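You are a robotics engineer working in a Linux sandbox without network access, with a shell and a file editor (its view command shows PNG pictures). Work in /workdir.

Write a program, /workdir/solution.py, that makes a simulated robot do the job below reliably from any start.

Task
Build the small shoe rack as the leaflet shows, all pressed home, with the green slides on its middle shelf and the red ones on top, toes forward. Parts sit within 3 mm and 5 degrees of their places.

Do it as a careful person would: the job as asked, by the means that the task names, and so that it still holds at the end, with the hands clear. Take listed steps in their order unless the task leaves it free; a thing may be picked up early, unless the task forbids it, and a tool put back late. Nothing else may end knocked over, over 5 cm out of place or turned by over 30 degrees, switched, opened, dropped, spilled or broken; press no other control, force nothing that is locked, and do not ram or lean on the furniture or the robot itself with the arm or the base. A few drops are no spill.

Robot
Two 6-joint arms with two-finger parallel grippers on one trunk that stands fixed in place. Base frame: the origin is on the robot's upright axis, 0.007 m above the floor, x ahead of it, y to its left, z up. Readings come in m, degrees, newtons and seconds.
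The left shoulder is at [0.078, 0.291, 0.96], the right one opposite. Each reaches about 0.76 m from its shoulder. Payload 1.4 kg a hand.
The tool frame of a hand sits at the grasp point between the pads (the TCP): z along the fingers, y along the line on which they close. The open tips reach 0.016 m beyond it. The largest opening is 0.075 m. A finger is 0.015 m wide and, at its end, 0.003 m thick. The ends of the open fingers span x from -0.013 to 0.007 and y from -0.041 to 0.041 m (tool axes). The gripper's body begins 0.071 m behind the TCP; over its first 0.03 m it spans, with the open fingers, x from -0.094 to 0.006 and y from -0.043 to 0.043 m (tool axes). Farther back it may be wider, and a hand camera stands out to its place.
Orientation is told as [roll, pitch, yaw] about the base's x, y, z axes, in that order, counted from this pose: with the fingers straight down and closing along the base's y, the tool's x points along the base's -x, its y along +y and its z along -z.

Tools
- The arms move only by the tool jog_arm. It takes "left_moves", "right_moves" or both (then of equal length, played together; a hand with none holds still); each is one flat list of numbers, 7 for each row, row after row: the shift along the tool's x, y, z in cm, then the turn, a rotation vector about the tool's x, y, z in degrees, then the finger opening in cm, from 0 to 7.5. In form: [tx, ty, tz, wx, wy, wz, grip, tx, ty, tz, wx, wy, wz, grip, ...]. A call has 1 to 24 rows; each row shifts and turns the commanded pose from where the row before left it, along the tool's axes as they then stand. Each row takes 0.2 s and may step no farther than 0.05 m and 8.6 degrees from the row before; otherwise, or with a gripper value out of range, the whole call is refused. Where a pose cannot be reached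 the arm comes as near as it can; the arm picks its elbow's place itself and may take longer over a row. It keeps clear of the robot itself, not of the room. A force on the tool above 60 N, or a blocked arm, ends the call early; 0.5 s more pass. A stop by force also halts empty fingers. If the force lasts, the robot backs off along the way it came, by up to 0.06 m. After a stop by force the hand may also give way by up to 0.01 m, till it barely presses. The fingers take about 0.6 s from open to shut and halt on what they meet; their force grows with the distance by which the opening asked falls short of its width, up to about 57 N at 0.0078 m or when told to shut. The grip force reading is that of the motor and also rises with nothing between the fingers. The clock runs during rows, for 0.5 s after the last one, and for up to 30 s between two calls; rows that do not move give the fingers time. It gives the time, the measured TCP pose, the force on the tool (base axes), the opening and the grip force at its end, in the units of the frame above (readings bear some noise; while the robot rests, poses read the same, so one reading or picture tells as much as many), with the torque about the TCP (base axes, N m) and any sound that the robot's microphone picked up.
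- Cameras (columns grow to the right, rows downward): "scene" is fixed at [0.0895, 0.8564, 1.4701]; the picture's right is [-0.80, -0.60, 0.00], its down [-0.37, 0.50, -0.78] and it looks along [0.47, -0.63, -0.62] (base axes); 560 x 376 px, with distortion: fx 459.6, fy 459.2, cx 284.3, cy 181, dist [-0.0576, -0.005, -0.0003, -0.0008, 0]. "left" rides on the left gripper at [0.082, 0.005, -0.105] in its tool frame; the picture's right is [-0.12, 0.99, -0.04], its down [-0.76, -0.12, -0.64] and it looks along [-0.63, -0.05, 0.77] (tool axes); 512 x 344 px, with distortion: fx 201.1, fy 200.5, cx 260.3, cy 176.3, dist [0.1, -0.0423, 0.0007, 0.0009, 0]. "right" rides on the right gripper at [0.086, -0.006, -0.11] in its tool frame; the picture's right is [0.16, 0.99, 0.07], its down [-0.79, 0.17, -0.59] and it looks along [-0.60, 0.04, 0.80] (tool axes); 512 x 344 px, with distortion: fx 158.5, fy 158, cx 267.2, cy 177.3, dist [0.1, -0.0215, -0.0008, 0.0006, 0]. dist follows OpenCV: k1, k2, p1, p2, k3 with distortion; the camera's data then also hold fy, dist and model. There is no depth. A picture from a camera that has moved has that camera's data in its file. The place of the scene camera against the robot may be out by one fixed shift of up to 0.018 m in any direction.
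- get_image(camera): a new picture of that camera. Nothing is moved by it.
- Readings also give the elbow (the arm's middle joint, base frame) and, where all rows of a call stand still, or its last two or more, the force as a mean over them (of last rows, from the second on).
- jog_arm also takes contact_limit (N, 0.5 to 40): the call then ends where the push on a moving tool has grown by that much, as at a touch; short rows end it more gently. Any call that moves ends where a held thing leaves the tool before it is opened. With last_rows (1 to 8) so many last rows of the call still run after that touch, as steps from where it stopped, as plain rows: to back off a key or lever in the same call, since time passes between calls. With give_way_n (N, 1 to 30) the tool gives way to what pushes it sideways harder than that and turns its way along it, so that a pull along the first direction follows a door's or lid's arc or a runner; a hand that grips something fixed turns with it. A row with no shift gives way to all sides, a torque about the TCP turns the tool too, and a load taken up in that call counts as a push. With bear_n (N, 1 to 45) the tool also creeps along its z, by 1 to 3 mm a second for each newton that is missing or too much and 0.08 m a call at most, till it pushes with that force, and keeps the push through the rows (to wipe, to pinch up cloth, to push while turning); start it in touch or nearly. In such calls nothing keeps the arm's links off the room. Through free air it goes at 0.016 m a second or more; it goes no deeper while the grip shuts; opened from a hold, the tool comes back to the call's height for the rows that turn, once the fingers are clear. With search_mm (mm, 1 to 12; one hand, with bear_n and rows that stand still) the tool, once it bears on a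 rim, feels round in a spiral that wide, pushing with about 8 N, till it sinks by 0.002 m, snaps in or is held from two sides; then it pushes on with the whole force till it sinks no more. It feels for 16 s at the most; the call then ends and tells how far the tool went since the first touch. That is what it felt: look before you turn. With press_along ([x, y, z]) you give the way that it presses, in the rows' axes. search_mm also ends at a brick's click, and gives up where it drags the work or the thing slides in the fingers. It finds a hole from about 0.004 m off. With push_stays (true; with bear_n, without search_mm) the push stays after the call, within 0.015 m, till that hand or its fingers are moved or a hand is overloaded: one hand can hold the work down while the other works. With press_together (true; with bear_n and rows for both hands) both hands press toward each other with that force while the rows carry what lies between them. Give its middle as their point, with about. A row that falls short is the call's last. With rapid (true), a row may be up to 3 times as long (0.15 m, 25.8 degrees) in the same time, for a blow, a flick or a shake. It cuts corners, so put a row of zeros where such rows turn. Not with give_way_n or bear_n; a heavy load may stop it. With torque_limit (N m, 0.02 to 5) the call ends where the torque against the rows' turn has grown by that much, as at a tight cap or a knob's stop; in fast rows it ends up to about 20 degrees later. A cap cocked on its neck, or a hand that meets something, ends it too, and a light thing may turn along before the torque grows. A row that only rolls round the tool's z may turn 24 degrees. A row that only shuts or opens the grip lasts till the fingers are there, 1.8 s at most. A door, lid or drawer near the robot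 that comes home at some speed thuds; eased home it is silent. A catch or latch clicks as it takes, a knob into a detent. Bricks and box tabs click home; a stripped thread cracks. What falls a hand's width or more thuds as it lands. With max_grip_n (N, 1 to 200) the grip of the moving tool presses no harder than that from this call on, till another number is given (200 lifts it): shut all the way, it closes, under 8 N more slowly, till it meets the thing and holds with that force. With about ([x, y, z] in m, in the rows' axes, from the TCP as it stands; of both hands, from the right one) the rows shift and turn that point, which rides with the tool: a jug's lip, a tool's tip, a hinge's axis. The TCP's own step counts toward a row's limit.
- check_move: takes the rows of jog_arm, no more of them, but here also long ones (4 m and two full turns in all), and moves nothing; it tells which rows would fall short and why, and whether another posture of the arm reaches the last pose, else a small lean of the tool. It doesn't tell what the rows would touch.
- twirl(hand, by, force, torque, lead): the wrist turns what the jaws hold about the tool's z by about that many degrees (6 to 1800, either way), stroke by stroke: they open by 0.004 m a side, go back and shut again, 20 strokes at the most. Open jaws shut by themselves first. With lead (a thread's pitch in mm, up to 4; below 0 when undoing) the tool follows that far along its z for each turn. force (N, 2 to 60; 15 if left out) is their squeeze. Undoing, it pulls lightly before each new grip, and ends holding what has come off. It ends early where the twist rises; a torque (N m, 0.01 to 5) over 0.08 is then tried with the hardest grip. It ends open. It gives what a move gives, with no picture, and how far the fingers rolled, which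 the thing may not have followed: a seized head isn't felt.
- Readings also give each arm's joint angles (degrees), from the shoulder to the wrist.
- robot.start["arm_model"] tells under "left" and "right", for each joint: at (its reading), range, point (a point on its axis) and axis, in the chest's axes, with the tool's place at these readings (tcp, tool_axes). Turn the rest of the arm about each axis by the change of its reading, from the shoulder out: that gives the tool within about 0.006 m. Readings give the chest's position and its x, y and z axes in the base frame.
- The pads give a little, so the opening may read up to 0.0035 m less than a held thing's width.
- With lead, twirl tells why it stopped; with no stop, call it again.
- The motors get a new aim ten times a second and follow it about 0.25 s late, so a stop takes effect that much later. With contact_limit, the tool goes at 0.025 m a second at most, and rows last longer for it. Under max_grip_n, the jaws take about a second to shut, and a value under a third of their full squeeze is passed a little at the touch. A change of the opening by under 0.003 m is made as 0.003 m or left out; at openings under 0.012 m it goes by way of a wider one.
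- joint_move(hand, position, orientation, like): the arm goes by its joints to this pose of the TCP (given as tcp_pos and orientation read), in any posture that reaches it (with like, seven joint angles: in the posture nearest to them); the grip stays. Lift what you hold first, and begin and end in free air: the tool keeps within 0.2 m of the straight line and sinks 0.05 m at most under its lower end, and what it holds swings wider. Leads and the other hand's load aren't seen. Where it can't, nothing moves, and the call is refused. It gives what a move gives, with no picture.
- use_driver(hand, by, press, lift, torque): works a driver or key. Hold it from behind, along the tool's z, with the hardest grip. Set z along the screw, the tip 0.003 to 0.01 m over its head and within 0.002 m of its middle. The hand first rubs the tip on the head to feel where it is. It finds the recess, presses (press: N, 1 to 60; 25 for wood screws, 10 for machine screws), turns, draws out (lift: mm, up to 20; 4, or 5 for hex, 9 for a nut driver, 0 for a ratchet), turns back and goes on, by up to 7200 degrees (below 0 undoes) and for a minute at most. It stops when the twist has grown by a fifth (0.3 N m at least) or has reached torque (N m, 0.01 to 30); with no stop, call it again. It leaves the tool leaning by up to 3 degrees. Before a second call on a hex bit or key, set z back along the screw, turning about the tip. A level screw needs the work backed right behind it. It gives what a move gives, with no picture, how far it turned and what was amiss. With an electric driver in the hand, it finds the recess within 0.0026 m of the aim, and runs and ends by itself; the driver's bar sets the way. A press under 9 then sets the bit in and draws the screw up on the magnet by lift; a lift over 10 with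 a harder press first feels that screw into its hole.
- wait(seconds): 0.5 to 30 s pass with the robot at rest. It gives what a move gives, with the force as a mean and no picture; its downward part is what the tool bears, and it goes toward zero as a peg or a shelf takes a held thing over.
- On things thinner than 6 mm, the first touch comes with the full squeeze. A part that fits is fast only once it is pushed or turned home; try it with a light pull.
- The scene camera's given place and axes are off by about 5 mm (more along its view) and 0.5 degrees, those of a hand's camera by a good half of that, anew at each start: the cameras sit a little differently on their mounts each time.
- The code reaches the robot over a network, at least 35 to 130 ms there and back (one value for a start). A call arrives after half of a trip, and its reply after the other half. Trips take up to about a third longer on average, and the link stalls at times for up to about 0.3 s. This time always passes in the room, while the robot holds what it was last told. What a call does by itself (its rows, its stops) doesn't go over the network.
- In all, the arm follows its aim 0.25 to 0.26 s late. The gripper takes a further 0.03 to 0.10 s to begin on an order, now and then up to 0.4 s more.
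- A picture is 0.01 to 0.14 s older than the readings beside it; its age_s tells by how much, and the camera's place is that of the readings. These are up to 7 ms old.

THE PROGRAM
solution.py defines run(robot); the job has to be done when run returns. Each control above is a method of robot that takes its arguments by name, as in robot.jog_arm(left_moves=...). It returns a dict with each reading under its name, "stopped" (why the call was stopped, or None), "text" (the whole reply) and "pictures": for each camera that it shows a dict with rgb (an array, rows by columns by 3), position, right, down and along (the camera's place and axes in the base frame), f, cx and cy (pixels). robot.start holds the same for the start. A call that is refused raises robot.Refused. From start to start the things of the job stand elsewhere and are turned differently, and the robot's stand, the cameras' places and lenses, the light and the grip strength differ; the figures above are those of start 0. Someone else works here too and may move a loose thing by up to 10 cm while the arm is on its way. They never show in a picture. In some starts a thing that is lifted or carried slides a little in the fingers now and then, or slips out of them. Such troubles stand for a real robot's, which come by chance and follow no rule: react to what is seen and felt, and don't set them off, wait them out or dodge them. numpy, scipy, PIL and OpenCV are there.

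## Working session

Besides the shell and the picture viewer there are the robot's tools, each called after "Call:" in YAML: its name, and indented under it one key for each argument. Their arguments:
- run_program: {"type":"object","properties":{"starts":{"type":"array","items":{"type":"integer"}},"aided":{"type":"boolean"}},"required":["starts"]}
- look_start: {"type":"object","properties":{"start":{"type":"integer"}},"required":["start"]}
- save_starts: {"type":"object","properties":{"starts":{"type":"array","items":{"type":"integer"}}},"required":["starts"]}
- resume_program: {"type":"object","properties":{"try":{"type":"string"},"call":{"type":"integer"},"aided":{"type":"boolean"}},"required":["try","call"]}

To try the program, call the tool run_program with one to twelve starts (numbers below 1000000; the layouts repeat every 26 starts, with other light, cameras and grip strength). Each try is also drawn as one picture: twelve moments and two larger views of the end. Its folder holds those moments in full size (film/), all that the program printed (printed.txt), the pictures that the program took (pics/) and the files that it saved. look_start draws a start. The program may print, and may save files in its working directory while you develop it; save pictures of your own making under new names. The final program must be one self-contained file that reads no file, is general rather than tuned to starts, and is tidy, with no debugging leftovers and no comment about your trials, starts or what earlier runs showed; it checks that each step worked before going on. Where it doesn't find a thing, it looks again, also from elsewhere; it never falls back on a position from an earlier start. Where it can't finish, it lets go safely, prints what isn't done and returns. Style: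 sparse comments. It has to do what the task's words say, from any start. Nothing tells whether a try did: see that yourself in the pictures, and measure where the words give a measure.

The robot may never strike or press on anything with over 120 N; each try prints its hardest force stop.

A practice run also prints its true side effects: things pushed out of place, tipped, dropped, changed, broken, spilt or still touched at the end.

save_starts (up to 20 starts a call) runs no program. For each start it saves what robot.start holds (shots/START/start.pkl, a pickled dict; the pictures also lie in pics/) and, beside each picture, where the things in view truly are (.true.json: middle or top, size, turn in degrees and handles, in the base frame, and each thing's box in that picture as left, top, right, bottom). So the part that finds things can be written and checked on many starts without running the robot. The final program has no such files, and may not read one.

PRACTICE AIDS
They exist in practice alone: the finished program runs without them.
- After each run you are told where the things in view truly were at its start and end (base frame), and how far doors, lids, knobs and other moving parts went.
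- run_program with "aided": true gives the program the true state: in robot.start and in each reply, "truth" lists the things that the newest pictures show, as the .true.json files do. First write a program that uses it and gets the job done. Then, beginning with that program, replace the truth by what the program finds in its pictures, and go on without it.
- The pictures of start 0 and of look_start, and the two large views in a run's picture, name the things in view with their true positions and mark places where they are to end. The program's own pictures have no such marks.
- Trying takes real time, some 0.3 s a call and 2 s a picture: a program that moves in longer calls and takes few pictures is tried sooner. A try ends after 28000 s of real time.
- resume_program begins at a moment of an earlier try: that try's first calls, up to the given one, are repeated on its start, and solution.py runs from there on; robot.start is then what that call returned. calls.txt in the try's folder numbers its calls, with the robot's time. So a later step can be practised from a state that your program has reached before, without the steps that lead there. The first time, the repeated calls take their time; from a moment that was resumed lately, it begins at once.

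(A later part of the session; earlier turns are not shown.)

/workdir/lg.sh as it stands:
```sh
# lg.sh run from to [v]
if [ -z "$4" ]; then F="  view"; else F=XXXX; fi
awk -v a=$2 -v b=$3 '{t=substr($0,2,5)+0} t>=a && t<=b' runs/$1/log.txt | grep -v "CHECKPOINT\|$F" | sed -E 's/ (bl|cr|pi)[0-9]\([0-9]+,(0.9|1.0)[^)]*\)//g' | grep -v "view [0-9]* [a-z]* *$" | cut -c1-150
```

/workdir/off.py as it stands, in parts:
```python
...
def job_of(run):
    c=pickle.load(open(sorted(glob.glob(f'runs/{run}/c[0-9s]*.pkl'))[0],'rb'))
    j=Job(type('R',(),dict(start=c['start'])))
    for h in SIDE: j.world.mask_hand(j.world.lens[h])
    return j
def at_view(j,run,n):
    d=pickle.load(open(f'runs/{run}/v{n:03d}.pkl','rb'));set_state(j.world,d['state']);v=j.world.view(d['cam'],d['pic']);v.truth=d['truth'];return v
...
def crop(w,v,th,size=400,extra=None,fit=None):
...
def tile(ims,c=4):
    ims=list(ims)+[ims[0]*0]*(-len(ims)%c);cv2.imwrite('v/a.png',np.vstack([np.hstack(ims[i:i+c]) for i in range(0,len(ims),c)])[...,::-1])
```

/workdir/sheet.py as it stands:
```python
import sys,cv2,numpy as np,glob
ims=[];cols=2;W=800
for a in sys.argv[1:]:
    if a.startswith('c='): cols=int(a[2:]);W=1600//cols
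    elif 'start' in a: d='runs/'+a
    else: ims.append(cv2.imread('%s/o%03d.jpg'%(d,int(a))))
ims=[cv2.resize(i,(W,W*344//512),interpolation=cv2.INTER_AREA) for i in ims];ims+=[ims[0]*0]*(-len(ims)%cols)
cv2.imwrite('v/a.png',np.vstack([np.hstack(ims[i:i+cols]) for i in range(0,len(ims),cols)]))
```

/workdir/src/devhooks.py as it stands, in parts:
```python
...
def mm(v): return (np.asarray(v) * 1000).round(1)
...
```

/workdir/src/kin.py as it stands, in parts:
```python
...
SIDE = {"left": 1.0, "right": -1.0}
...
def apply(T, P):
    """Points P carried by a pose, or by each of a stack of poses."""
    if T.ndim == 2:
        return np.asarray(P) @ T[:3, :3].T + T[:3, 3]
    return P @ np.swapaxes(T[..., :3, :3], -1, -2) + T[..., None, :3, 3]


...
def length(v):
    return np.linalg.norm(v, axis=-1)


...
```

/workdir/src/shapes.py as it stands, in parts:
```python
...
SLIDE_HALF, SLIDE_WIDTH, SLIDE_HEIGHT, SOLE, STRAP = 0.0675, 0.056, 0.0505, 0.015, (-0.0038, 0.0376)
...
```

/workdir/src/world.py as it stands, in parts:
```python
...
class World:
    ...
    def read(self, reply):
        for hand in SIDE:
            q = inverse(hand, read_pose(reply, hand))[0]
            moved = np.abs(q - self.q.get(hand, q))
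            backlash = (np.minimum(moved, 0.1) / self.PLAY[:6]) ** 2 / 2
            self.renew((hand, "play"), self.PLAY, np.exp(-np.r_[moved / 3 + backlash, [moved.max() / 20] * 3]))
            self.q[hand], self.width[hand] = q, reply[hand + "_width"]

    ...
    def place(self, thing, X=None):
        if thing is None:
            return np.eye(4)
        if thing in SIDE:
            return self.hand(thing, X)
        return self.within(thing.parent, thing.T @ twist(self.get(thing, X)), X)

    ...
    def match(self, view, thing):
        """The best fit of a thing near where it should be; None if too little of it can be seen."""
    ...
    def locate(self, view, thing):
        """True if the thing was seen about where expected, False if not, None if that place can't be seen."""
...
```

```bash
cd /workdir && ls runs | tail -8; nproc; R=$(ls runs | grep 030 | grep 28); echo $R; sh lg.sh $R 380 560 v | head -90
```

```text
027_start11
027_start16
029_start37
029_start42
030_start26
030_start28
030_start37
030_start42
2
030_start28
[  380 #273] > take right green slide4 tilt 49
[  383 #276]   view 132 right bl0(133,0.82,0.8) !cr1(37,0.44,2.4) !gr4(8,0.09,0.7) !gr4(13,0.14,0.7) !gr4(10,0.11,3.1) gr4(60,0.69,3.9)
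[  383 #276]   view 133 scene !gr4(1,0.01,0.5) !gr4(2,0.02,0.3) !gr4(76,0.75,7.0) gr4(90,0.89,0.4)
[  383 #276] TROUBLE the green slide has moved
[  383 #276] > recover
[  392 #283]   view 134 scene BL3(310,0.81,0.2) gr4(88,0.90,0.1) gr5(95,0.94,0.3) re6(129,0.99,0.2) re7(88,0.95,0.3)
[  392 #283]   view 135 left BL3(276,0.88,1.4) re6(121,0.99,0.8) re7(117,0.91,1.2)
[  392 #283]   view 136 right cr1(334,0.80,1.4) BL3(440,0.89,1.1) gr4(112,0.97,0.7) gr5(106,0.82,0.8) re6(70,0.85,0.9) re7(31,0.82,0.7)
[  398 #284] > take right green slide4 tilt 49
[  400 #287]   view 137 right bl0(175,0.74,0.5) !cr1(32,0.41,1.3) gr4(77,0.86,0.5)
[  400 #287]   view 138 scene bl0(143,0.89,0.1) gr4(74,0.85,0.1)
[  403 #290]   view 139 right !cr1(22,0.32,1.0) gr4(56,0.68,1.2)
[  403 #290]   view 140 scene gr4(47,0.90,0.4)
[  406 #293]   view 141 right gr4(35,0.70,0.3)
[  406 #293]   view 142 scene gr4(34,0.74,0.2)
[  406 #293] grip miss [0.4 0.7 1.4] [-0.39  0.03  0.15]
[  408 #294] width 0.0464 0.06029382917904238
[  415 #297]   view 143 right cr1(287,0.74,2.4) gr4(21,0.60,0.6)
[  415 #297] slip [-0.3 -0.   0.1] [ 0.02  0.35 -0.01]
[  418 #299]   view 144 right bl0(73,0.74,0.8) gr4(21,0.60,0.3)
[  418 #299] slip [-0.3 -0.   0.1] [0.06 0.48 0.04]
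[  420 #301]   view 145 right cr1(467,0.89,2.9) !gr4(13,0.35,0.2) !gr4(18,0.49,0.4) gr4(24,0.65,1.4) !gr4(32,0.76,1.8)
[  420 #301] slip [-4.7  1.3  5.2] [-0.72 -1.58  3.05]
[  420 #301] > watch left  
[  426 #305]   view 146 left cr1(234,0.78,0.9) gr4(97,0.92,1.6) gr4(94,0.89,0.9) gr4(94,0.89,0.6)
[  426 #305]   view 147 right cr1(454,0.85,1.0) gr4(23,0.64,2.0) !gr4(17,0.46,2.0) gr4(25,0.66,2.3)
[  431 #309]   view 149 right cr1(249,0.82,1.1) !gr4(19,0.51,1.4) !gr4(18,0.45,1.0) gr4(28,0.67,2.2) !gr4(28,0.67,1.4)
[  431 #309]   view 150 left gr4(76,0.73,1.0) gr4(79,0.77,0.5) !gr4(33,0.31,0.9) !gr4(80,0.78,0.3)
[  431 #309] seen [-1.7 -1.3  5.4] [-1.7 -2.   5.6] [2.  3.  0.9] aim [0. 0.]
[  435 #312]   view 151 right cr1(228,0.82,1.3) !gr4(14,0.38,1.0) !gr4(20,0.56,0.9) gr4(26,0.62,1.4) !gr4(30,0.73,1.5)
[  435 #312]   view 152 left gr4(80,0.78,1.0) gr4(85,0.83,0.5) !gr4(55,0.52,3.9) gr4(85,0.83,0.3)
[  435 #312] seen [-1.2 -0.3  2.2] [-1.2 -0.   3.3] [3.  2.3 0.2] aim [0. 0.]
[  438 #315]   view 153 right cr1(225,0.82,1.1) !gr4(14,0.40,1.9) !gr4(17,0.46,1.2) gr4(24,0.62,2.1) !gr4(23,0.59,1.4)
[  438 #315]   view 154 left gr4(85,0.83,0.3) gr4(85,0.83,0.2) !gr4(28,0.27,0.9) gr4(86,0.84,0.3)
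[  438 #315] seen [-0.1 -0.5  3. ] [-0.1 -0.5  2.8] [3.4 2.9 0.7] aim [0. 0.]
[  440 #318]   view 155 right cr1(211,0.78,0.9) !gr4(10,0.27,1.3) !gr4(17,0.47,1.3) gr4(31,0.79,2.0) !gr4(30,0.79,1.3)
[  440 #318]   view 156 left gr4(86,0.84,0.3) gr4(87,0.85,0.2) !gr4(31,0.30,1.6) gr4(86,0.85,0.2)
[  440 #318] seen [0.7 0.5 3.3] [0.6 0.1 2.6] [2.  1.1 2.4] aim [0. 0.]
[  443 #321]   view 157 right cr1(199,0.77,1.4) !gr4(13,0.38,1.3) !gr4(20,0.56,1.2) gr4(30,0.77,2.1) !gr4(27,0.69,1.5)
[  443 #321]   view 158 left gr4(82,0.81,0.3) gr4(81,0.80,0.2) !gr4(31,0.29,0.9) gr4(81,0.80,0.1)
[  443 #321] seen [1.6 1.  3.6] [1.5 0.1 2.1] [-1.   0.5  5. ] aim [0. 0.]
[  443 #321] landed beside
[  446 #324]   view 159 right cr1(266,0.86,1.2) !gr4(10,0.29,1.3) !gr4(21,0.58,1.5) gr4(24,0.67,0.8) !gr4(28,0.68,1.7)
[  446 #324]   view 160 left cr1(265,0.89,0.2) gr4(76,0.75,0.6) gr4(76,0.75,0.3) gr4(69,0.67,0.7) !gr4(78,0.77,0.2)
[  446 #324] seen [ 0.6 -2.4  5.7] [0.8 0.1 5.3] [0.1 1.2 0.4] aim [-0.9 -0.6]
[  450 #327]   view 161 right cr1(219,0.79,0.9) !gr4(18,0.51,0.3) !gr4(20,0.56,0.4) gr4(24,0.60,0.6) !gr4(27,0.69,1.3)
[  450 #327]   view 162 left gr4(71,0.69,0.4) gr4(81,0.79,1.0) gr4(65,0.63,1.3) gr4(85,0.83,0.4)
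[  450 #327] seen [-2.1  0.8  1.2] [-2.1  1.2  2.9] [1.  2.8 0.5] aim [-0.9 -0.6]
[  454 #330]   view 163 right cr1(200,0.78,0.9) !gr4(6,0.17,1.6) !gr4(19,0.51,1.0) !gr4(21,0.53,1.9) !gr4(29,0.72,1.3)
[  454 #330]   view 164 left gr4(76,0.75,0.4) gr4(77,0.75,0.3) gr4(81,0.79,0.4) !gr4(81,0.79,0.4)
[  454 #330] seen [-0.7 -2.   0.4] [-0.4  0.   2.5] [2.4 1.8 2.8] aim [-0.9 -0.6]
[  457 #334]   view 165 left cr1(230,0.80,0.2) gr4(75,0.74,0.7) gr4(79,0.77,0.6) !gr4(81,0.79,0.5)
[  457 #334]   view 166 right cr1(360,0.84,1.1) !gr4(12,0.33,1.1) !gr4(8,0.21,0.6) !gr4(25,0.69,0.6)
[  462 #338]   view 168 right cr1(196,0.79,0.4) !gr4(18,0.47,2.5) !gr4(19,0.56,1.2) gr4(24,0.65,0.7) !gr4(27,0.66,1.6)
[  462 #338]   view 169 left gr4(84,0.82,0.5) gr4(84,0.82,0.2) gr4(66,0.63,0.7) gr4(88,0.86,0.2)
[  462 #338] seen [-1.9 -3.2  1.4] [-1.8 -2.4  2.2] [ 2.6  3.6 -0.4] aim [-0.9 -0.6]
[  466 #341]   view 170 right cr1(212,0.81,0.2) !gr4(14,0.39,1.5) !gr4(14,0.40,1.4) gr4(27,0.68,2.4) !gr4(28,0.70,1.5)
[  466 #341]   view 171 left gr4(81,0.79,0.5) gr4(82,0.80,0.2) !gr4(20,0.19,1.0) !gr4(81,0.79,0.1)
[  466 #341] seen [0.2 0.  4.2] [0.3 0.3 4. ] [3.2 2.3 0.4] aim [-0.9 -0.6]
[  468 #344]   view 172 right cr1(176,0.76,1.0) !gr4(13,0.37,1.3) !gr4(14,0.41,0.9) !gr4(23,0.59,2.0) !gr4(24,0.62,0.5)
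[  468 #344]   view 173 left gr4(78,0.76,0.4) gr4(80,0.78,0.2) gr4(80,0.78,0.1) !gr4(81,0.79,0.1)
[  468 #344] seen [1.2 0.5 1.9] [1.2 0.2 1.2] [0.9 2.  3.3] aim [-0.9 -0.6]
[  470 #347]   view 174 right cr1(172,0.76,1.0) !gr4(13,0.38,1.0) !gr4(18,0.49,1.1) gr4(26,0.72,1.0) gr4(22,0.81,1.5)
[  470 #347]   view 175 left gr4(85,0.83,0.3) gr4(87,0.84,0.2) gr4(72,0.71,2.0) !gr4(44,0.42,1.2)
[  470 #347] seen [2.  0.3 1.5] [2.  0.9 1.1] [0.  1.7 4.4] aim [-0.9 -0.6]
[  470 #347] landed beside
[  473 #350]   view 176 right cr1(178,0.77,0.7) !gr4(15,0.44,1.2) gr4(24,0.65,2.1) gr4(27,0.71,2.0) !gr4(32,0.78,1.4)
[  473 #350]   view 177 left gr4(76,0.74,0.6) !gr4(60,0.59,1.0) !gr4(34,0.33,1.3) !gr4(64,0.73,0.2)
[  473 #350] seen [13.3  1.5  7.2] [13.5 -2.2  0. ] [2.  3.  0.8] aim [-1.  -0.5]
[  478 #353]   view 178 right cr1(266,0.81,0.5) gr4(25,0.64,0.8) gr4(30,0.75,0.9) !gr4(15,0.44,1.6) !gr4(11,0.31,0.9)
[  478 #353]   view 179 left !gr4(24,0.22,0.1) !gr4(45,0.43,2.8) gr4(91,0.88,2.2) gr4(92,0.89,1.3)
[  478 #353] seen [-16.1  -2.    1.9] [-15.4   1.3   8.7] [1.9 1.7 0.2] aim [-1.  -0.5]
[  482 #356]   view 180 right cr1(195,0.80,0.6) !gr4(15,0.44,1.5) gr4(23,0.66,1.4) gr4(31,0.79,1.0) !gr4(31,0.79,1.3)
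[  482 #356]   view 181 left gr4(78,0.76,0.4) gr4(63,0.61,0.8) !gr4(58,0.57,1.2) !gr4(72,0.73,0.3)
[  482 #356] seen [2.8 3.9 3.9] [ 2.7 -3.2  0.8] [3.2 2.6 1.9] aim [-1.  -0.5]
[  487 #359]   view 182 right cr1(229,0.81,0.6) !gr4(14,0.38,0.4) !gr4(18,0.45,0.3) gr4(25,0.62,2.7) !gr4(28,0.70,1.7)
[  487 #359]   view 183 left gr4(74,0.74,1.6) gr4(87,0.85,0.8) !gr4(32,0.30,1.1) gr4(91,0.90,0.4)
[  487 #359] seen [-5.8 -1.4  2.9] [-5.7 -0.4  3.4] [2.3 2.1 0.4] aim [-1.  -0.5]
[  490 #360] > watch left  
[  492 #364]   view 184 left bl0(72,0.88,0.5) !cr1(130,0.56,1.2) gr4(102,0.93,0.9) gr4(106,0.96,0.7) gr4(106,0.96,0.7)
[  492 #364]   view 185 right cr1(317,0.83,0.9) !gr4(17,0.45,2.0) !gr4(19,0.51,0.7) !gr4(19,0.51,0.5)
[  497 #368]   view 187 right cr1(228,0.81,0.2) !gr4(13,0.33,1.7) !gr4(19,0.49,1.1) gr4(29,0.71,2.2) !gr4(34,0.79,1.5)
[  497 #368]   view 188 left bl0(72,0.88,0.5) cr1(182,0.81,1.5) gr4(93,0.86,0.6) gr4(90,0.84,0.2) !gr4(27,0.25,1.5) gr4(100,0.93,0.6)
[  497 #368] seen [-2.4  0.5  2.7] [-2.3  1.8  3.9] [2.8 3.1 1.2] aim [-1.  -0.5]
[  501 #371]   view 189 right cr1(233,0.86,0.4) !gr4(18,0.47,1.8) !gr4(20,0.56,0.8) gr4(31,0.76,2.3) !gr4(28,0.67,1.4)
[  501 #371]   view 190 left bl0(72,0.88,0.3) cr1(177,0.82,0.7) gr4(92,0.88,0.2) gr4(91,0.85,0.1) !gr4(21,0.19,1.5) gr4(90,0.85,0.3)
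[  501 #371] seen [-0.6  0.1  3.6] [-0.6  0.5  3.6] [ 3.3  3.1 -0.3] aim [-1.  -0.5]
[  503 #374]   view 191 right cr1(186,0.74,0.5) !gr4(17,0.47,1.0) !gr4(20,0.57,0.9) gr4(24,0.67,0.6) !gr4(23,0.61,1.6)
[  503 #374]   view 192 left bl0(72,0.88,0.2) cr1(174,0.84,0.5) gr4(91,0.88,0.5) gr4(91,0.88,0.4) gr4(80,0.74,1.2) gr4(95,0.91,0.1)
[  503 #374] seen [-0.   0.3  1.4] [0.  1.5 1.7] [2.2 2.5 2.1] aim [-1.  -0.5]
```

```bash
cd /workdir && cat src/kin.py | head -120; cat t16.py t17.py | head -60
```

```text
import contextlib
import functools
import itertools

import cv2
import numpy as np
from scipy.spatial.transform import Rotation

# ---------------------------------------------------------------- poses

UP = np.array([0.0, 0.0, 1.0])
DOWN_TOOL = np.diag([-1.0, 1.0, -1.0])
SIDE = {"left": 1.0, "right": -1.0}
OTHER = {"left": "right", "right": "left"}


def rot(v):
    v = np.asarray(v, float)
    if v.ndim == 1:
        return cv2.Rodrigues(v)[0]
    return Rotation.from_rotvec(v.reshape(-1, 3)).as_matrix().reshape(v.shape + (3,))


def rotvec(R):
    return Rotation.from_matrix(R).as_rotvec()


def about(axis, deg):
    a = np.radians(deg)
    i, j = (axis + 1) % 3, (axis + 2) % 3
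    R = np.zeros(np.shape(a) + (3, 3))
    R[..., axis, axis] = 1
    R[..., i, i] = R[..., j, j] = np.cos(a)
    R[..., j, i] = np.sin(a)
    R[..., i, j] = -R[..., j, i]
    return R


def rx(deg):
    return about(0, deg)


def ry(deg):
    return about(1, deg)


def rz(deg):
    return about(2, deg)


def pose(R, p=(0, 0, 0)):
    T = np.zeros(np.broadcast_shapes(np.shape(R)[:-2], np.shape(p)[:-1]) + (4, 4))
    T[..., :3, :3], T[..., :3, 3], T[..., 3, 3] = R, p, 1
    return T


def shift(x=0.0, y=0.0, z=0.0):
    return pose(np.eye(3), np.stack(np.broadcast_arrays(x, y, z), -1))


def twist(x):
    return pose(rot(x[..., 3:6]), x[..., :3])


def untwist(T):
    return np.concatenate([T[..., :3, 3], rotvec(T[..., :3, :3])], -1)


inv = np.linalg.inv


def apply(T, P):
    """Points P carried by a pose, or by each of a stack of poses."""
    if T.ndim == 2:
        return np.asarray(P) @ T[:3, :3].T + T[:3, 3]
    return P @ np.swapaxes(T[..., :3, :3], -1, -2) + T[..., None, :3, 3]


def scaled(T, s):
    return pose(T[..., :3, :3], T[..., :3, 3] * s)


def length(v):
    return np.linalg.norm(v, axis=-1)


def unit(v):
    return v / np.maximum(length(v), 1e-12)[..., None]


def yaw_of(T):
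    return np.degrees(np.arctan2(T[..., 1, 0], T[..., 0, 0]))


def tilt_of(T):
    return np.degrees(np.arccos(np.clip(T[..., 2, 2], -1, 1)))


def wrap(deg, period=360.0):
    return (deg + period / 2) % period - period / 2


def gap(A, B):
    """Distance (m) and angle (degrees) between two poses."""
    cos = ((A[..., :3, :3] * B[..., :3, :3]).sum((-1, -2)) - 1) / 2
    return length(A[..., :3, 3] - B[..., :3, 3]), np.degrees(np.arccos(np.clip(cos, -1, 1)))


def blend(A, B, t):
    t = np.asarray(t, float)[..., None]
    turn = rotvec(A[:3, :3].T @ B[:3, :3])
    return pose(A[:3, :3] @ rot(turn * t), A[:3, 3] + t * (B[:3, 3] - A[:3, 3]))


def point_motion(P):
    """For each point, the matrix that turns a small twist into its shift."""
    return np.concatenate([np.tile(np.eye(3), (len(P), 1, 1)), np.cross(P[:, None], np.eye(3))], 2)


def tool_axes(heading, tilt):
exec(open('off.py').read())
run,n=sys.argv[1],int(sys.argv[2]);j=job_of(run);w=j.world;ims=[]
vs=[at_view(j,run,k) for k in (n,n+1,n+2)];h=vs[1].camera;th=w.held(h)
for v in vs:
    for s in w.shelves: w.locate(v,s)
ims=[crop(w,v,th,400) for v in vs]+[0]
b=w.snapshot(th)
for mm_,deg,drop in SLIPS:
    th.T=shift(*-drop/1000*w.hand(h)[2,:3])@th.T;w.stir(th,mm_,deg);o=[]
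    for v in vs:
        f=w.match(v,th);r=w.locate(v,th);o.append(f and '%s %d %.2f'%(r,f.count,f.share))
    print(mm_,deg,drop,o,mm(w.place(th)[:3,3]));w.restore(th,b)
tile(ims[:3],3)
exec(open('off.py').read())
import re
def cases(run):
    L=open(f'runs/{run}/log.txt').read().split('\n')
    return [(run,int(re.search(r'view (\d+)',[m for m in L[i:i+6] if '  view' in m][0]).group(1))) for i,l in enumerate(L) if '> watch' in l]
def profile(w,view,tube,way):
    cam=w.camera(view.camera);T=w.place(tube);edges=TUBE.edges(apply(inv(T),cam[:3,3])/w.size)
    shifts=np.arange(-0.03,0.0301,0.001)
    P=apply(T,(edges[way*edges[:,8]>0.7*(way*edges[:,8]).max(),:3]+way*shifts[:,None,None]*UP)*w.size)
    uv,ok=view.shows(apply(inv(cam),P));ok&=~hidden(cam[:3,3],P.reshape(-1,3),*w.screens(view.camera,[tube])).reshape(ok.shape)
    c=sample(view.tinted(None),uv);ok=ok[3:]&ok[:-3]
    ch=length(((c[3:]-c[:-3])*ok[...,None]).sum(1))/np.maximum(ok.sum(1),1)
    return 1000*(shifts[3:]-.0015)[ok.sum(1)>1],np.minimum(ch,60)[ok.sum(1)>1]
ims=[]
for run,n in sum([cases(r) for r in sys.argv[1:]],[]):
    j=job_of(run);w=j.world
    vs=[at_view(j,run,k) for k in (n,n+1,n+2)];th=w.held('left') or w.held('right')
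    if not th or th.shape is not TUBE: continue
    for v in vs:
        for s in w.shelves: w.locate(v,s)
    for v in vs: w.locate(v,th)
    hv=[v for v in vs if v.camera==th.parent][0];wv=[v for v in vs if v.camera==OTHER[th.parent]][0]
    S=[profile(w,hv,th,1),profile(w,hv,th,-1),profile(w,wv,th,-1),profile(w,vs[2],th,-1),([-30,30,30],[0,0,60])]
    ims.append(plot(S,266,190,run[9:]+' %d'%n))
show(grid(ims,6))
```

```bash
cd /workdir && python sheet.py c=2 030_start28 139 145 146 153 154 184
```

```text
(no output)
```

View /workdir/v/a.png

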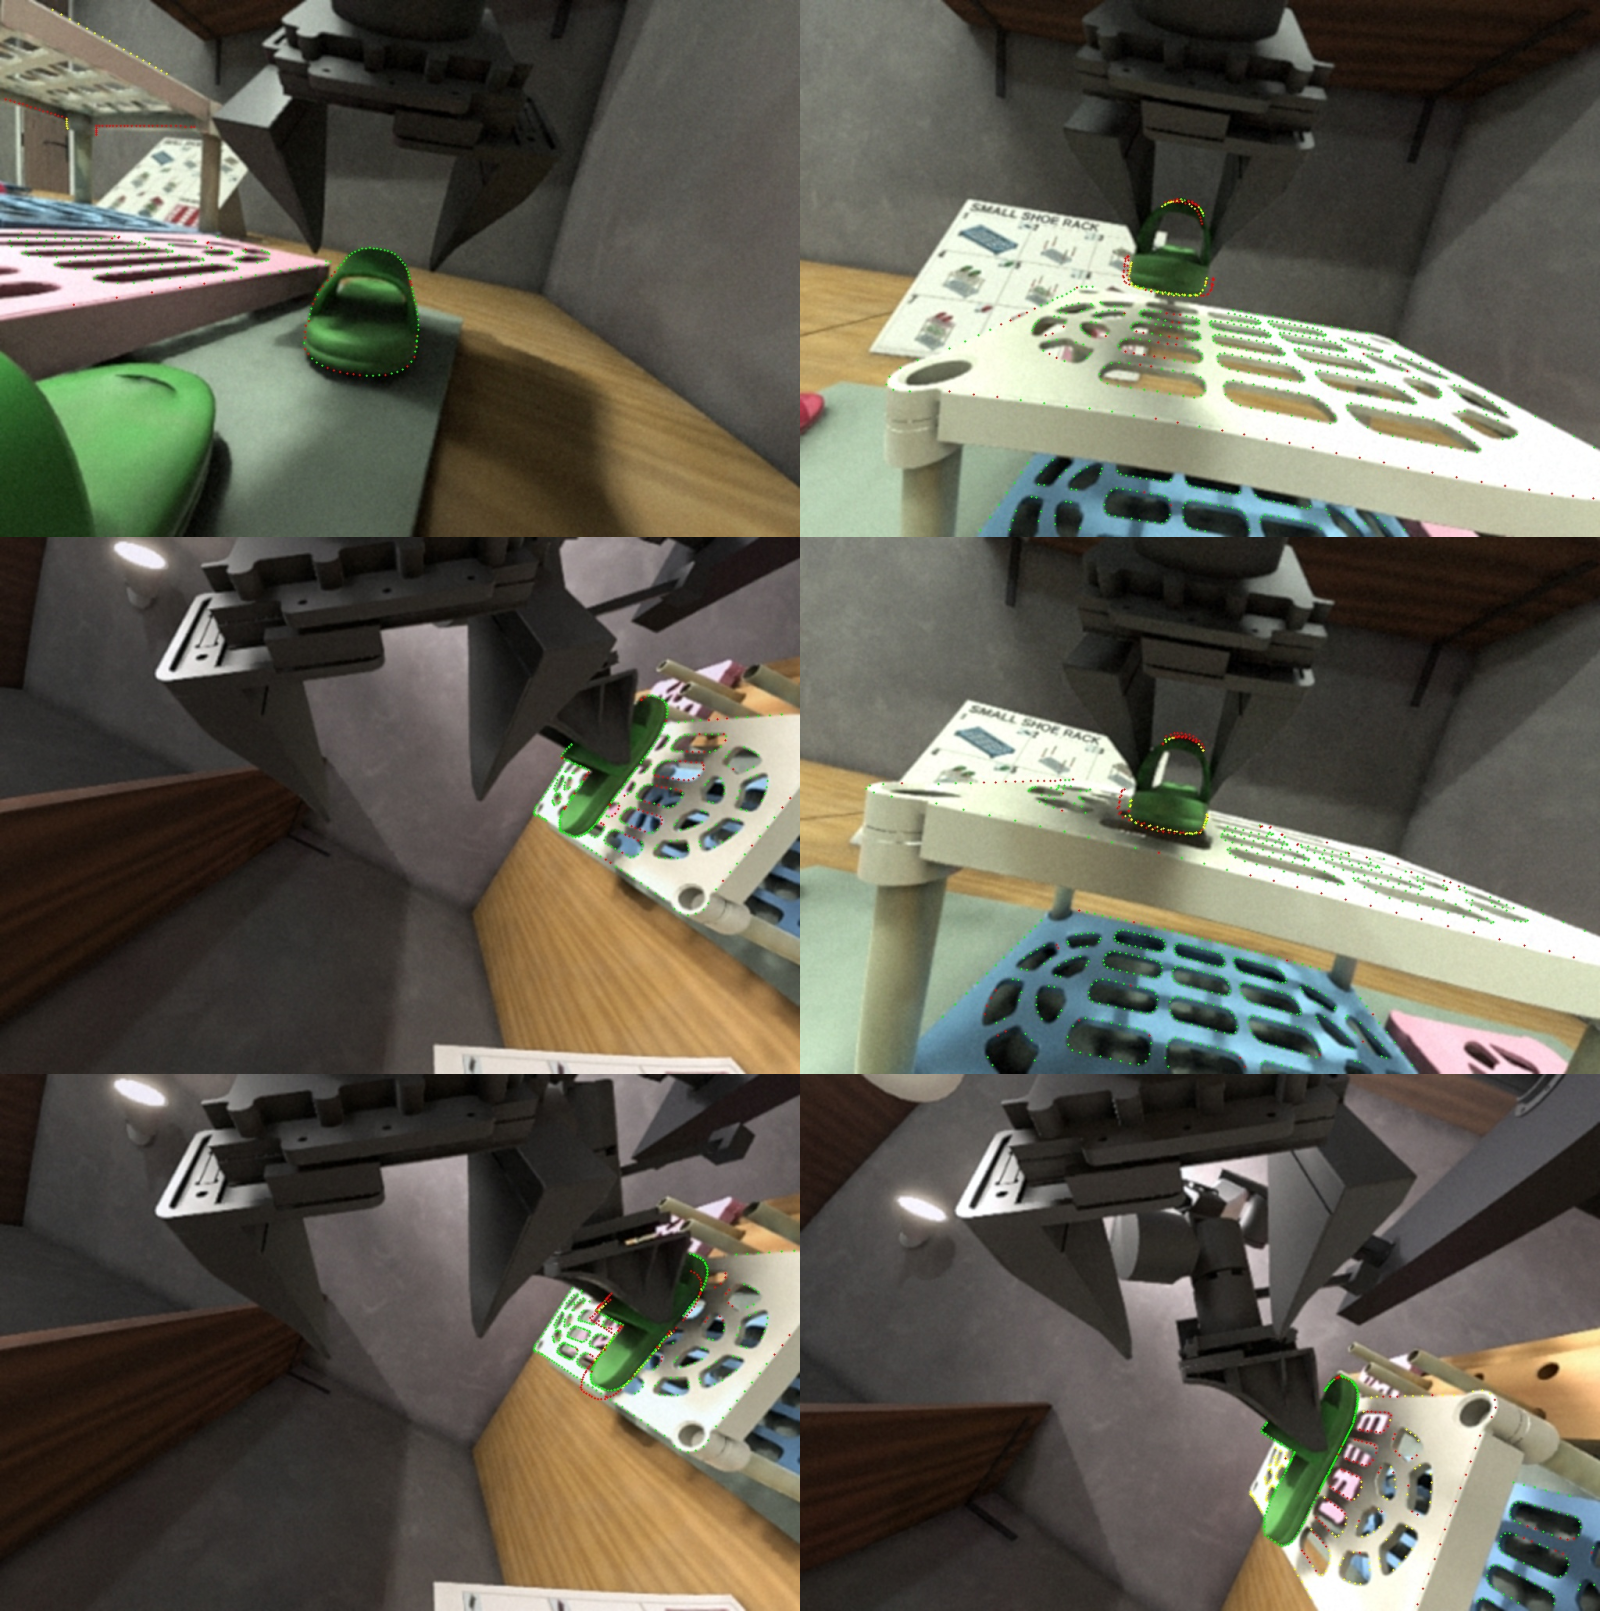

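```bash
cd /workdir && cat > t18.py <<'E'
exec(open('off.py').read())
run=sys.argv[1];j=job_of(run);w=j.world;ims=[];ti=int(sys.argv[2])
for n in map(int,sys.argv[3:]):
    v=at_view(j,run,n);th=w.things[ti]
    if th.parent in SIDE: th.squash=min(w.width[th.parent]/(SLIDE_WIDTH*w.size),1)
    for s in w.shelves: w.locate(v,s)
    f=w.match(v,th)
    T=w.place(th); c=apply(T,th.shape.middle*w.size)
    o=[u for u in v.truth if th.name in u['name']]
    u=min(o,key=lambda u:length(c-u['centre'])) if o else None
    print(n,v.camera,th.squash,f and (f.count,round(f.share,2)),u and {k:u[k] for k in u if k not in('box','name')},u and mm(c-u['centre']))
    ims.append(crop(w,v,th,400,fit=f))
tile(ims,4)
E
python t18.py 030_start28 4 137 139 141 143 144 145 146 184
```

```text
137 right 1.0 (np.int64(75), np.float64(0.83)) {'centre': [0.578, -0.422, 0.775], 'size': [0.145, 0.062, 0.054], 'yaw': -161.0, 'tilt': 0, 'foot_top_z': [0.747, 0.802]} [ 2.1  0.1 -3.1]
139 right 1.0 (np.int64(53), np.float64(0.65)) {'centre': [0.578, -0.422, 0.775], 'size': [0.145, 0.062, 0.054], 'yaw': -161.0, 'tilt': 0, 'foot_top_z': [0.747, 0.802]} [ 1.8  0.2 -3. ]
141 right 1.0 (np.int64(35), np.float64(0.7)) {'centre': [0.578, -0.422, 0.775], 'size': [0.145, 0.062, 0.054], 'yaw': -161.0, 'tilt': 0, 'foot_top_z': [0.747, 0.802]} [ 2.   0.3 -3. ]
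143 right 0.6499037707028461 (np.int64(27), np.float64(0.84)) {'centre': [0.57, -0.316, 0.998], 'size': [0.145, 0.062, 0.054], 'yaw': -170.0, 'tilt': 11, 'foot_top_z': [0.956, 1.04]} [ 4.6  0.2 -2.4]
144 right 0.6499558046885969 (np.int64(29), np.float64(0.85)) {'centre': [0.567, -0.134, 1.008], 'size': [0.145, 0.062, 0.054], 'yaw': -179.0, 'tilt': 12, 'foot_top_z': [0.967, 1.05]} [ 5.2 -0.  -1.8]
145 right 0.6499241017326847 (np.int64(26), np.float64(0.79)) {'centre': [0.569, 0.03, 0.989], 'size': [0.145, 0.062, 0.054], 'yaw': 177.0, 'tilt': 1, 'foot_top_z': [0.961, 1.017]} [ 4.2 -0.5 -2.4]
146 left 0.6499776965685564 (np.int64(83), np.float64(0.8)) {'centre': [0.569, 0.03, 0.989], 'size': [0.145, 0.062, 0.054], 'yaw': 177.0, 'tilt': 1, 'foot_top_z': [0.961, 1.017]} [11.4  0.1 -1.6]
184 left 0.6497212870331946 (np.int64(97), np.float64(0.9)) {'centre': [0.566, 0.029, 0.966], 'size': [0.145, 0.062, 0.054], 'yaw': 174.0, 'tilt': 1, 'foot_top_z': [0.938, 0.995]} [ 4.7 -1.6 -2.8]
```

View /workdir/v/a.png

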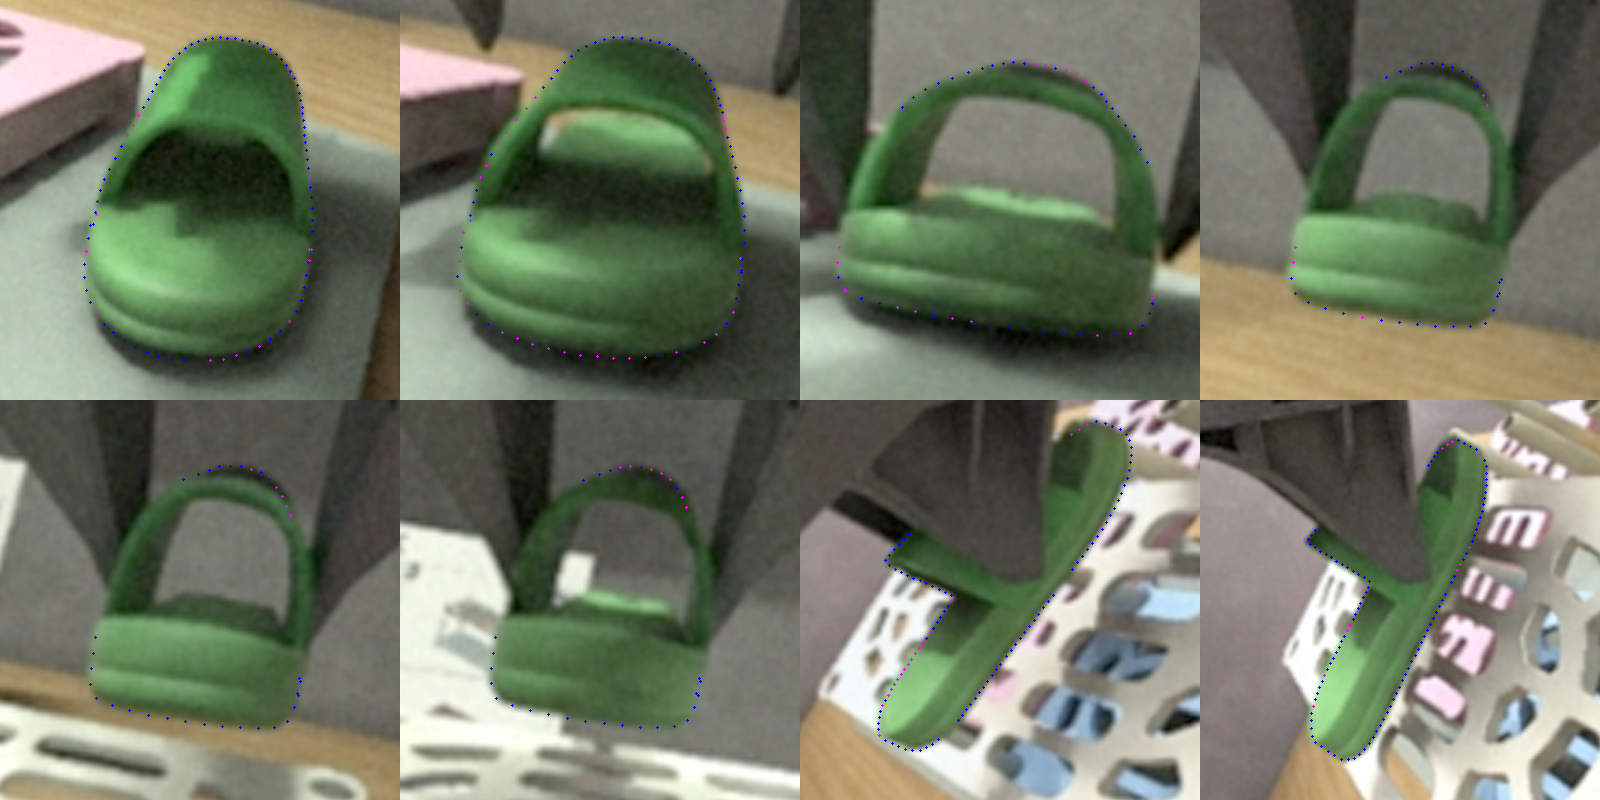

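```bash
cd /workdir && grep -n "STEP\|TROUBLE" runs/030_start37/log.txt | cut -c1-120; grep "width" runs/030_start37/log.txt | tail -8
```

```text
12:[   23 #15] STEP 0 a tube on the blue shelf
67:[   93 #76] STEP 1 a tube on the blue shelf
110:[  149 #124] STEP 2 a tube on the blue shelf
139:[  191 #159] STEP 3 a tube on the blue shelf
175:[  240 #200] STEP 4 the cream shelf
238:[  343 #279] STEP 5 a green slide
278:[  392 #321] TROUBLE the green slide lies off its place
318:[  445 #367] TROUBLE the green slide isn't seen where it should be
355:[  494 #410] TROUBLE the green slide isn't seen where it should be
394:[  546 #454] TROUBLE the green slide lies off its place
428:[  594 #494] TROUBLE the green slide isn't seen where it should be
442:[  621 #512] TROUBLE the fingers missed the green slide
513:[  705 #591] TROUBLE the green slide didn't get to its place
539:[  732 #618] STEP 6 a green slide
639:[  870 #728] TROUBLE the green slide didn't get to its place
708:[  946 #802] TROUBLE the green slide didn't get to its place
759:[ 1000 #856] TROUBLE the green slide isn't seen where it should be
793:[ 1048 #896] TROUBLE the green slide lies off its place
828:[ 1098 #937] TROUBLE the green slide lies off its place
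860:[ 1146 #975] TROUBLE the green slide lies off its place
947:[ 1273 #1072] TROUBLE a pose is out of reach
1009:    checkpoint(job, n); log('STEP', n, name); job.attempt(f, *a)
[  646 #531] width 0.0441 0.05518986005027861
[  752 #630] width 0.0403 0.05521455204106088
[  782 #649] width 0.0437 0.05521855108307508
[ 1027 #875] width 0.0437 0.05529114418208163
[ 1075 #915] width 0.0395 0.05531376051558796
[ 1127 #956] width 0.0399 0.05532814031707504
[ 1171 #993] width 0.0441 0.055324982782960296
[ 1324 #1110] width 0.0399 0.055397894999180165
```

```bash
cd /workdir && sh lg.sh 030_start37 343 446 v
```

```text
[  343 #279] STEP 5 a green slide
[  348 #280] > take left green slide5 tilt 33
[  351 #283]   view 144 left bl1(62,0.78,1.3) gr5(70,0.91,0.6)
[  354 #286]   view 146 left gr5(82,0.89,0.5)
[  356 #289]   view 148 left gr5(61,0.75,1.1)
[  356 #289] grip miss [ 2.9  0.1 -0.2] [-0.1   0.    0.04]
[  361 #291] width 0.0403 0.05505401463608188
[  366 #294]   view 150 left cr0(195,0.86,5.8) !gr5(26,0.54,0.9) gr5(34,0.72,1.1) gr5(38,0.81,0.6)
[  366 #294] slip [-1.4  0.5  1.9] [-1.03  0.58 -2.36]
[  368 #296]   view 151 left gr5(33,0.70,0.9)
[  368 #296] slip [-1.1  0.5  1. ] [-0.47  0.68 -2.46]
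[  368 #296] > watch right  
[  372 #300]   view 152 right cr0(389,0.83,1.5) gr5(81,0.91,0.8) gr5(82,0.91,0.4) gr5(82,0.91,0.3)
[  372 #300]   view 153 left gr5(33,0.67,1.4) gr5(32,0.67,1.4) gr5(30,0.62,1.3)
[  377 #304]   view 155 left bl1(83,0.84,1.1) !gr5(28,0.58,0.6) gr5(35,0.70,0.5) gr5(38,0.76,0.2) !gr5(30,0.64,0.4)
[  377 #304]   view 156 right cr0(311,0.87,0.7) gr5(77,0.91,0.6) gr5(79,0.92,0.9) gr5(80,0.93,1.0) gr5(81,0.92,0.2)
[  377 #304] seen [-0.   0.7  6.2] [-0.   1.   6.6] [ 0.  -0.5  0.8] aim [0. 0.]
[  380 #307]   view 157 left bl1(148,0.89,0.6) cr0(351,0.89,1.8) !gr5(29,0.59,0.4) gr5(33,0.66,0.4) gr5(31,0.63,0.2) !gr5(34,0.65,0.7)
[  380 #307]   view 158 right gr5(79,0.91,0.4) gr5(77,0.89,0.5) gr5(79,0.91,0.9) gr5(79,0.91,0.3)
[  380 #307] seen [-0.9  0.8  0. ] [-0.8  1.3  0.5] [-1.6  0.8  7.4] aim [0. 0.]
[  380 #307] landed beside
[  384 #310]   view 159 left bl1(117,0.87,0.6) cr0(357,0.89,0.9) gr5(33,0.67,0.5)
[  384 #310]   view 160 right cr0(313,0.89,0.5) gr5(73,0.85,0.5)
[  384 #310] seen [0.5 1.4 4.1] [0.5 1.5 4. ] [ 0.6 -0.4  0.7] aim [ 0.4 -0.1]
[  387 #313]   view 161 left bl1(124,0.89,0.2) gr5(37,0.76,0.3)
[  387 #313]   view 162 right cr0(305,0.89,0.3) gr5(73,0.86,0.3)
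[  387 #313] seen [0.2 0.4 2.8] [0.2 0.7 2.9] [ 0.3 -0.1  0. ] aim [ 0.4 -0.1]
[  388 #316]   view 163 left gr5(38,0.78,0.3)
[  388 #316]   view 164 right gr5(80,0.93,0.2)
[  388 #316] seen [0.4 0.3 0. ] [0.4 0.6 0.2] [-0.6  0.6  5.5] aim [ 0.4 -0.1]
[  388 #316] > release left cream shelf0
[  392 #321]   view 165 left gr5(73,0.92,1.7)
[  392 #321]   view 166 right gr5(118,0.87,0.8)
[  392 #321] slide off [-0.5  2.1 -0.1] [-0.2  -0.13 -1.04]
[  392 #321] TROUBLE the green slide lies off its place
[  392 #321] > recover
[  401 #328]   view 168 scene BL3(280,0.90,0.7) gr4(107,0.88,0.3) gr5(116,0.88,0.1) re6(126,0.95,0.2) re7(128,0.98,0.3)
[  401 #328]   view 169 left gr4(111,0.89,0.7) gr5(77,0.64,0.7)
[  401 #328]   view 170 right gr5(108,0.85,0.4) re7(117,0.92,1.3)
[  407 #329] > take left green slide5 tilt 33
[  409 #332]   view 171 left gr5(76,0.94,0.6)
[  412 #335]   view 173 left gr5(80,0.88,0.5)
[  414 #338]   view 175 left bl1(76,0.85,0.4) gr5(64,0.80,1.0)
[  414 #338] grip miss [-1.   1.6 -0.8] [-0.06 -0.16  0.03]
[  418 #339] width 0.0395 0.05507181142939182
[  421 #342]   view 177 left gr5(30,0.60,1.6)
[  421 #342] slip [-1.2  0.2 -0.3] [0.05 0.46 0.09]
[  421 #342] > watch right  
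[  425 #346]   view 178 right cr0(468,0.89,0.5) gr5(81,0.88,0.8)
[  425 #346]   view 179 left gr5(41,0.84,0.7)
[  430 #350]   view 181 left gr5(37,0.76,0.3)
[  430 #350]   view 182 right cr0(347,0.87,0.3) gr5(83,0.90,0.3)
[  430 #350] seen [1.5 1.9 8.6] [1.5 1.7 8.4] [ 0.  -0.5  1.2] aim [0. 0.]
[  433 #353]   view 183 left gr5(30,0.61,0.3)
[  433 #353]   view 184 right gr5(85,0.91,1.0)
[  433 #353] seen [-1.6  2.2  1.1] [-1.6  1.9  1.1] [-1.   1.2 -0.4] aim [0. 0.]
[  436 #356]   view 185 left !gr5(29,0.59,0.4) gr5(32,0.64,0.8) gr5(32,0.67,0.4) !gr5(31,0.65,0.3)
[  436 #356]   view 186 right cr0(342,0.89,0.2) gr5(80,0.88,0.3) gr5(78,0.85,1.4) gr5(76,0.84,2.0) gr5(84,0.90,0.1)
[  436 #356] seen [ 1.1 -0.8  5.1] [ 1.  -1.2  5.2] [0.4 0.5 1. ] aim [0. 0.]
[  440 #359]   view 187 left gr5(30,0.60,0.2)
[  440 #359]   view 188 right gr5(94,1.00,0.8)
[  440 #359] seen [-0.3  0.1  0.9] [-0.3  0.   0.9] [-0.3 -1.   0.4] aim [0. 0.]
[  441 #362]   view 189 left gr5(34,0.68,0.4)
[  441 #362]   view 190 right gr5(91,0.98,0.8)
[  441 #362] seen [ 0.1 -0.3  0.5] [ 0.1 -0.2  0.2] [-0.3  0.5  0.9] aim [0. 0.]
[  441 #362] > release left cream shelf0
[  445 #367]   view 191 left !gr5(0,0.00,0.0) !gr5(0,0.00,0.0) !gr5(2,0.03,0.6) !gr5(7,0.10,1.0)
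[  445 #367]   view 192 right !gr5(2,0.01,0.1) !gr5(2,0.01,0.1) !gr5(2,0.01,0.1) !gr5(8,0.06,0.3)
[  445 #367] TROUBLE the green slide isn't seen where it should be
[  445 #367] > recover
```

```bash
cd /workdir && python sheet.py c=3 030_start37 164 165 166 189 190 191 192 193 194; python - <<'E'
import pickle
c=pickle.load(open('/workdir/runs/030_start37/calls.pkl','rb'))
for i in list(range(314,321))+list(range(358,367)):
    r=c[i]
    if 'time' in r: print(i,r['time'],r['left_width'],r['left_grasp_force'],r['left_tcp_pos'],r['left_contact_force'])
E
sed -n '362,366p' runs/030_start37/calls.txt | cut -c1-300
```

```text
316 390.2 0.0549 0.9 [0.4592, 0.0716, 0.9221] [1.1, -0.4, 0.6]
317 392.4 0.0546 0.0 [0.4598, 0.0726, 0.9917] [-1.4, 1.6, -0.6]
359 441.2 0.0392 22.1 [0.461, 0.0714, 0.9255] [-0.3, 0.5, 0.9]
362 442.9 0.0542 0.6 [0.4629, 0.0694, 0.9254] [-2.3, 1.7, -1.8]
363 445.0 0.0542 0.3 [0.4637, 0.0713, 0.9941] [-1.7, 1.3, -1.4]
362 441.3 s get_image
363 442.9 s jog_arm
364 445.0 s jog_arm
365 445.1 s get_image
366 445.1 s get_image
```

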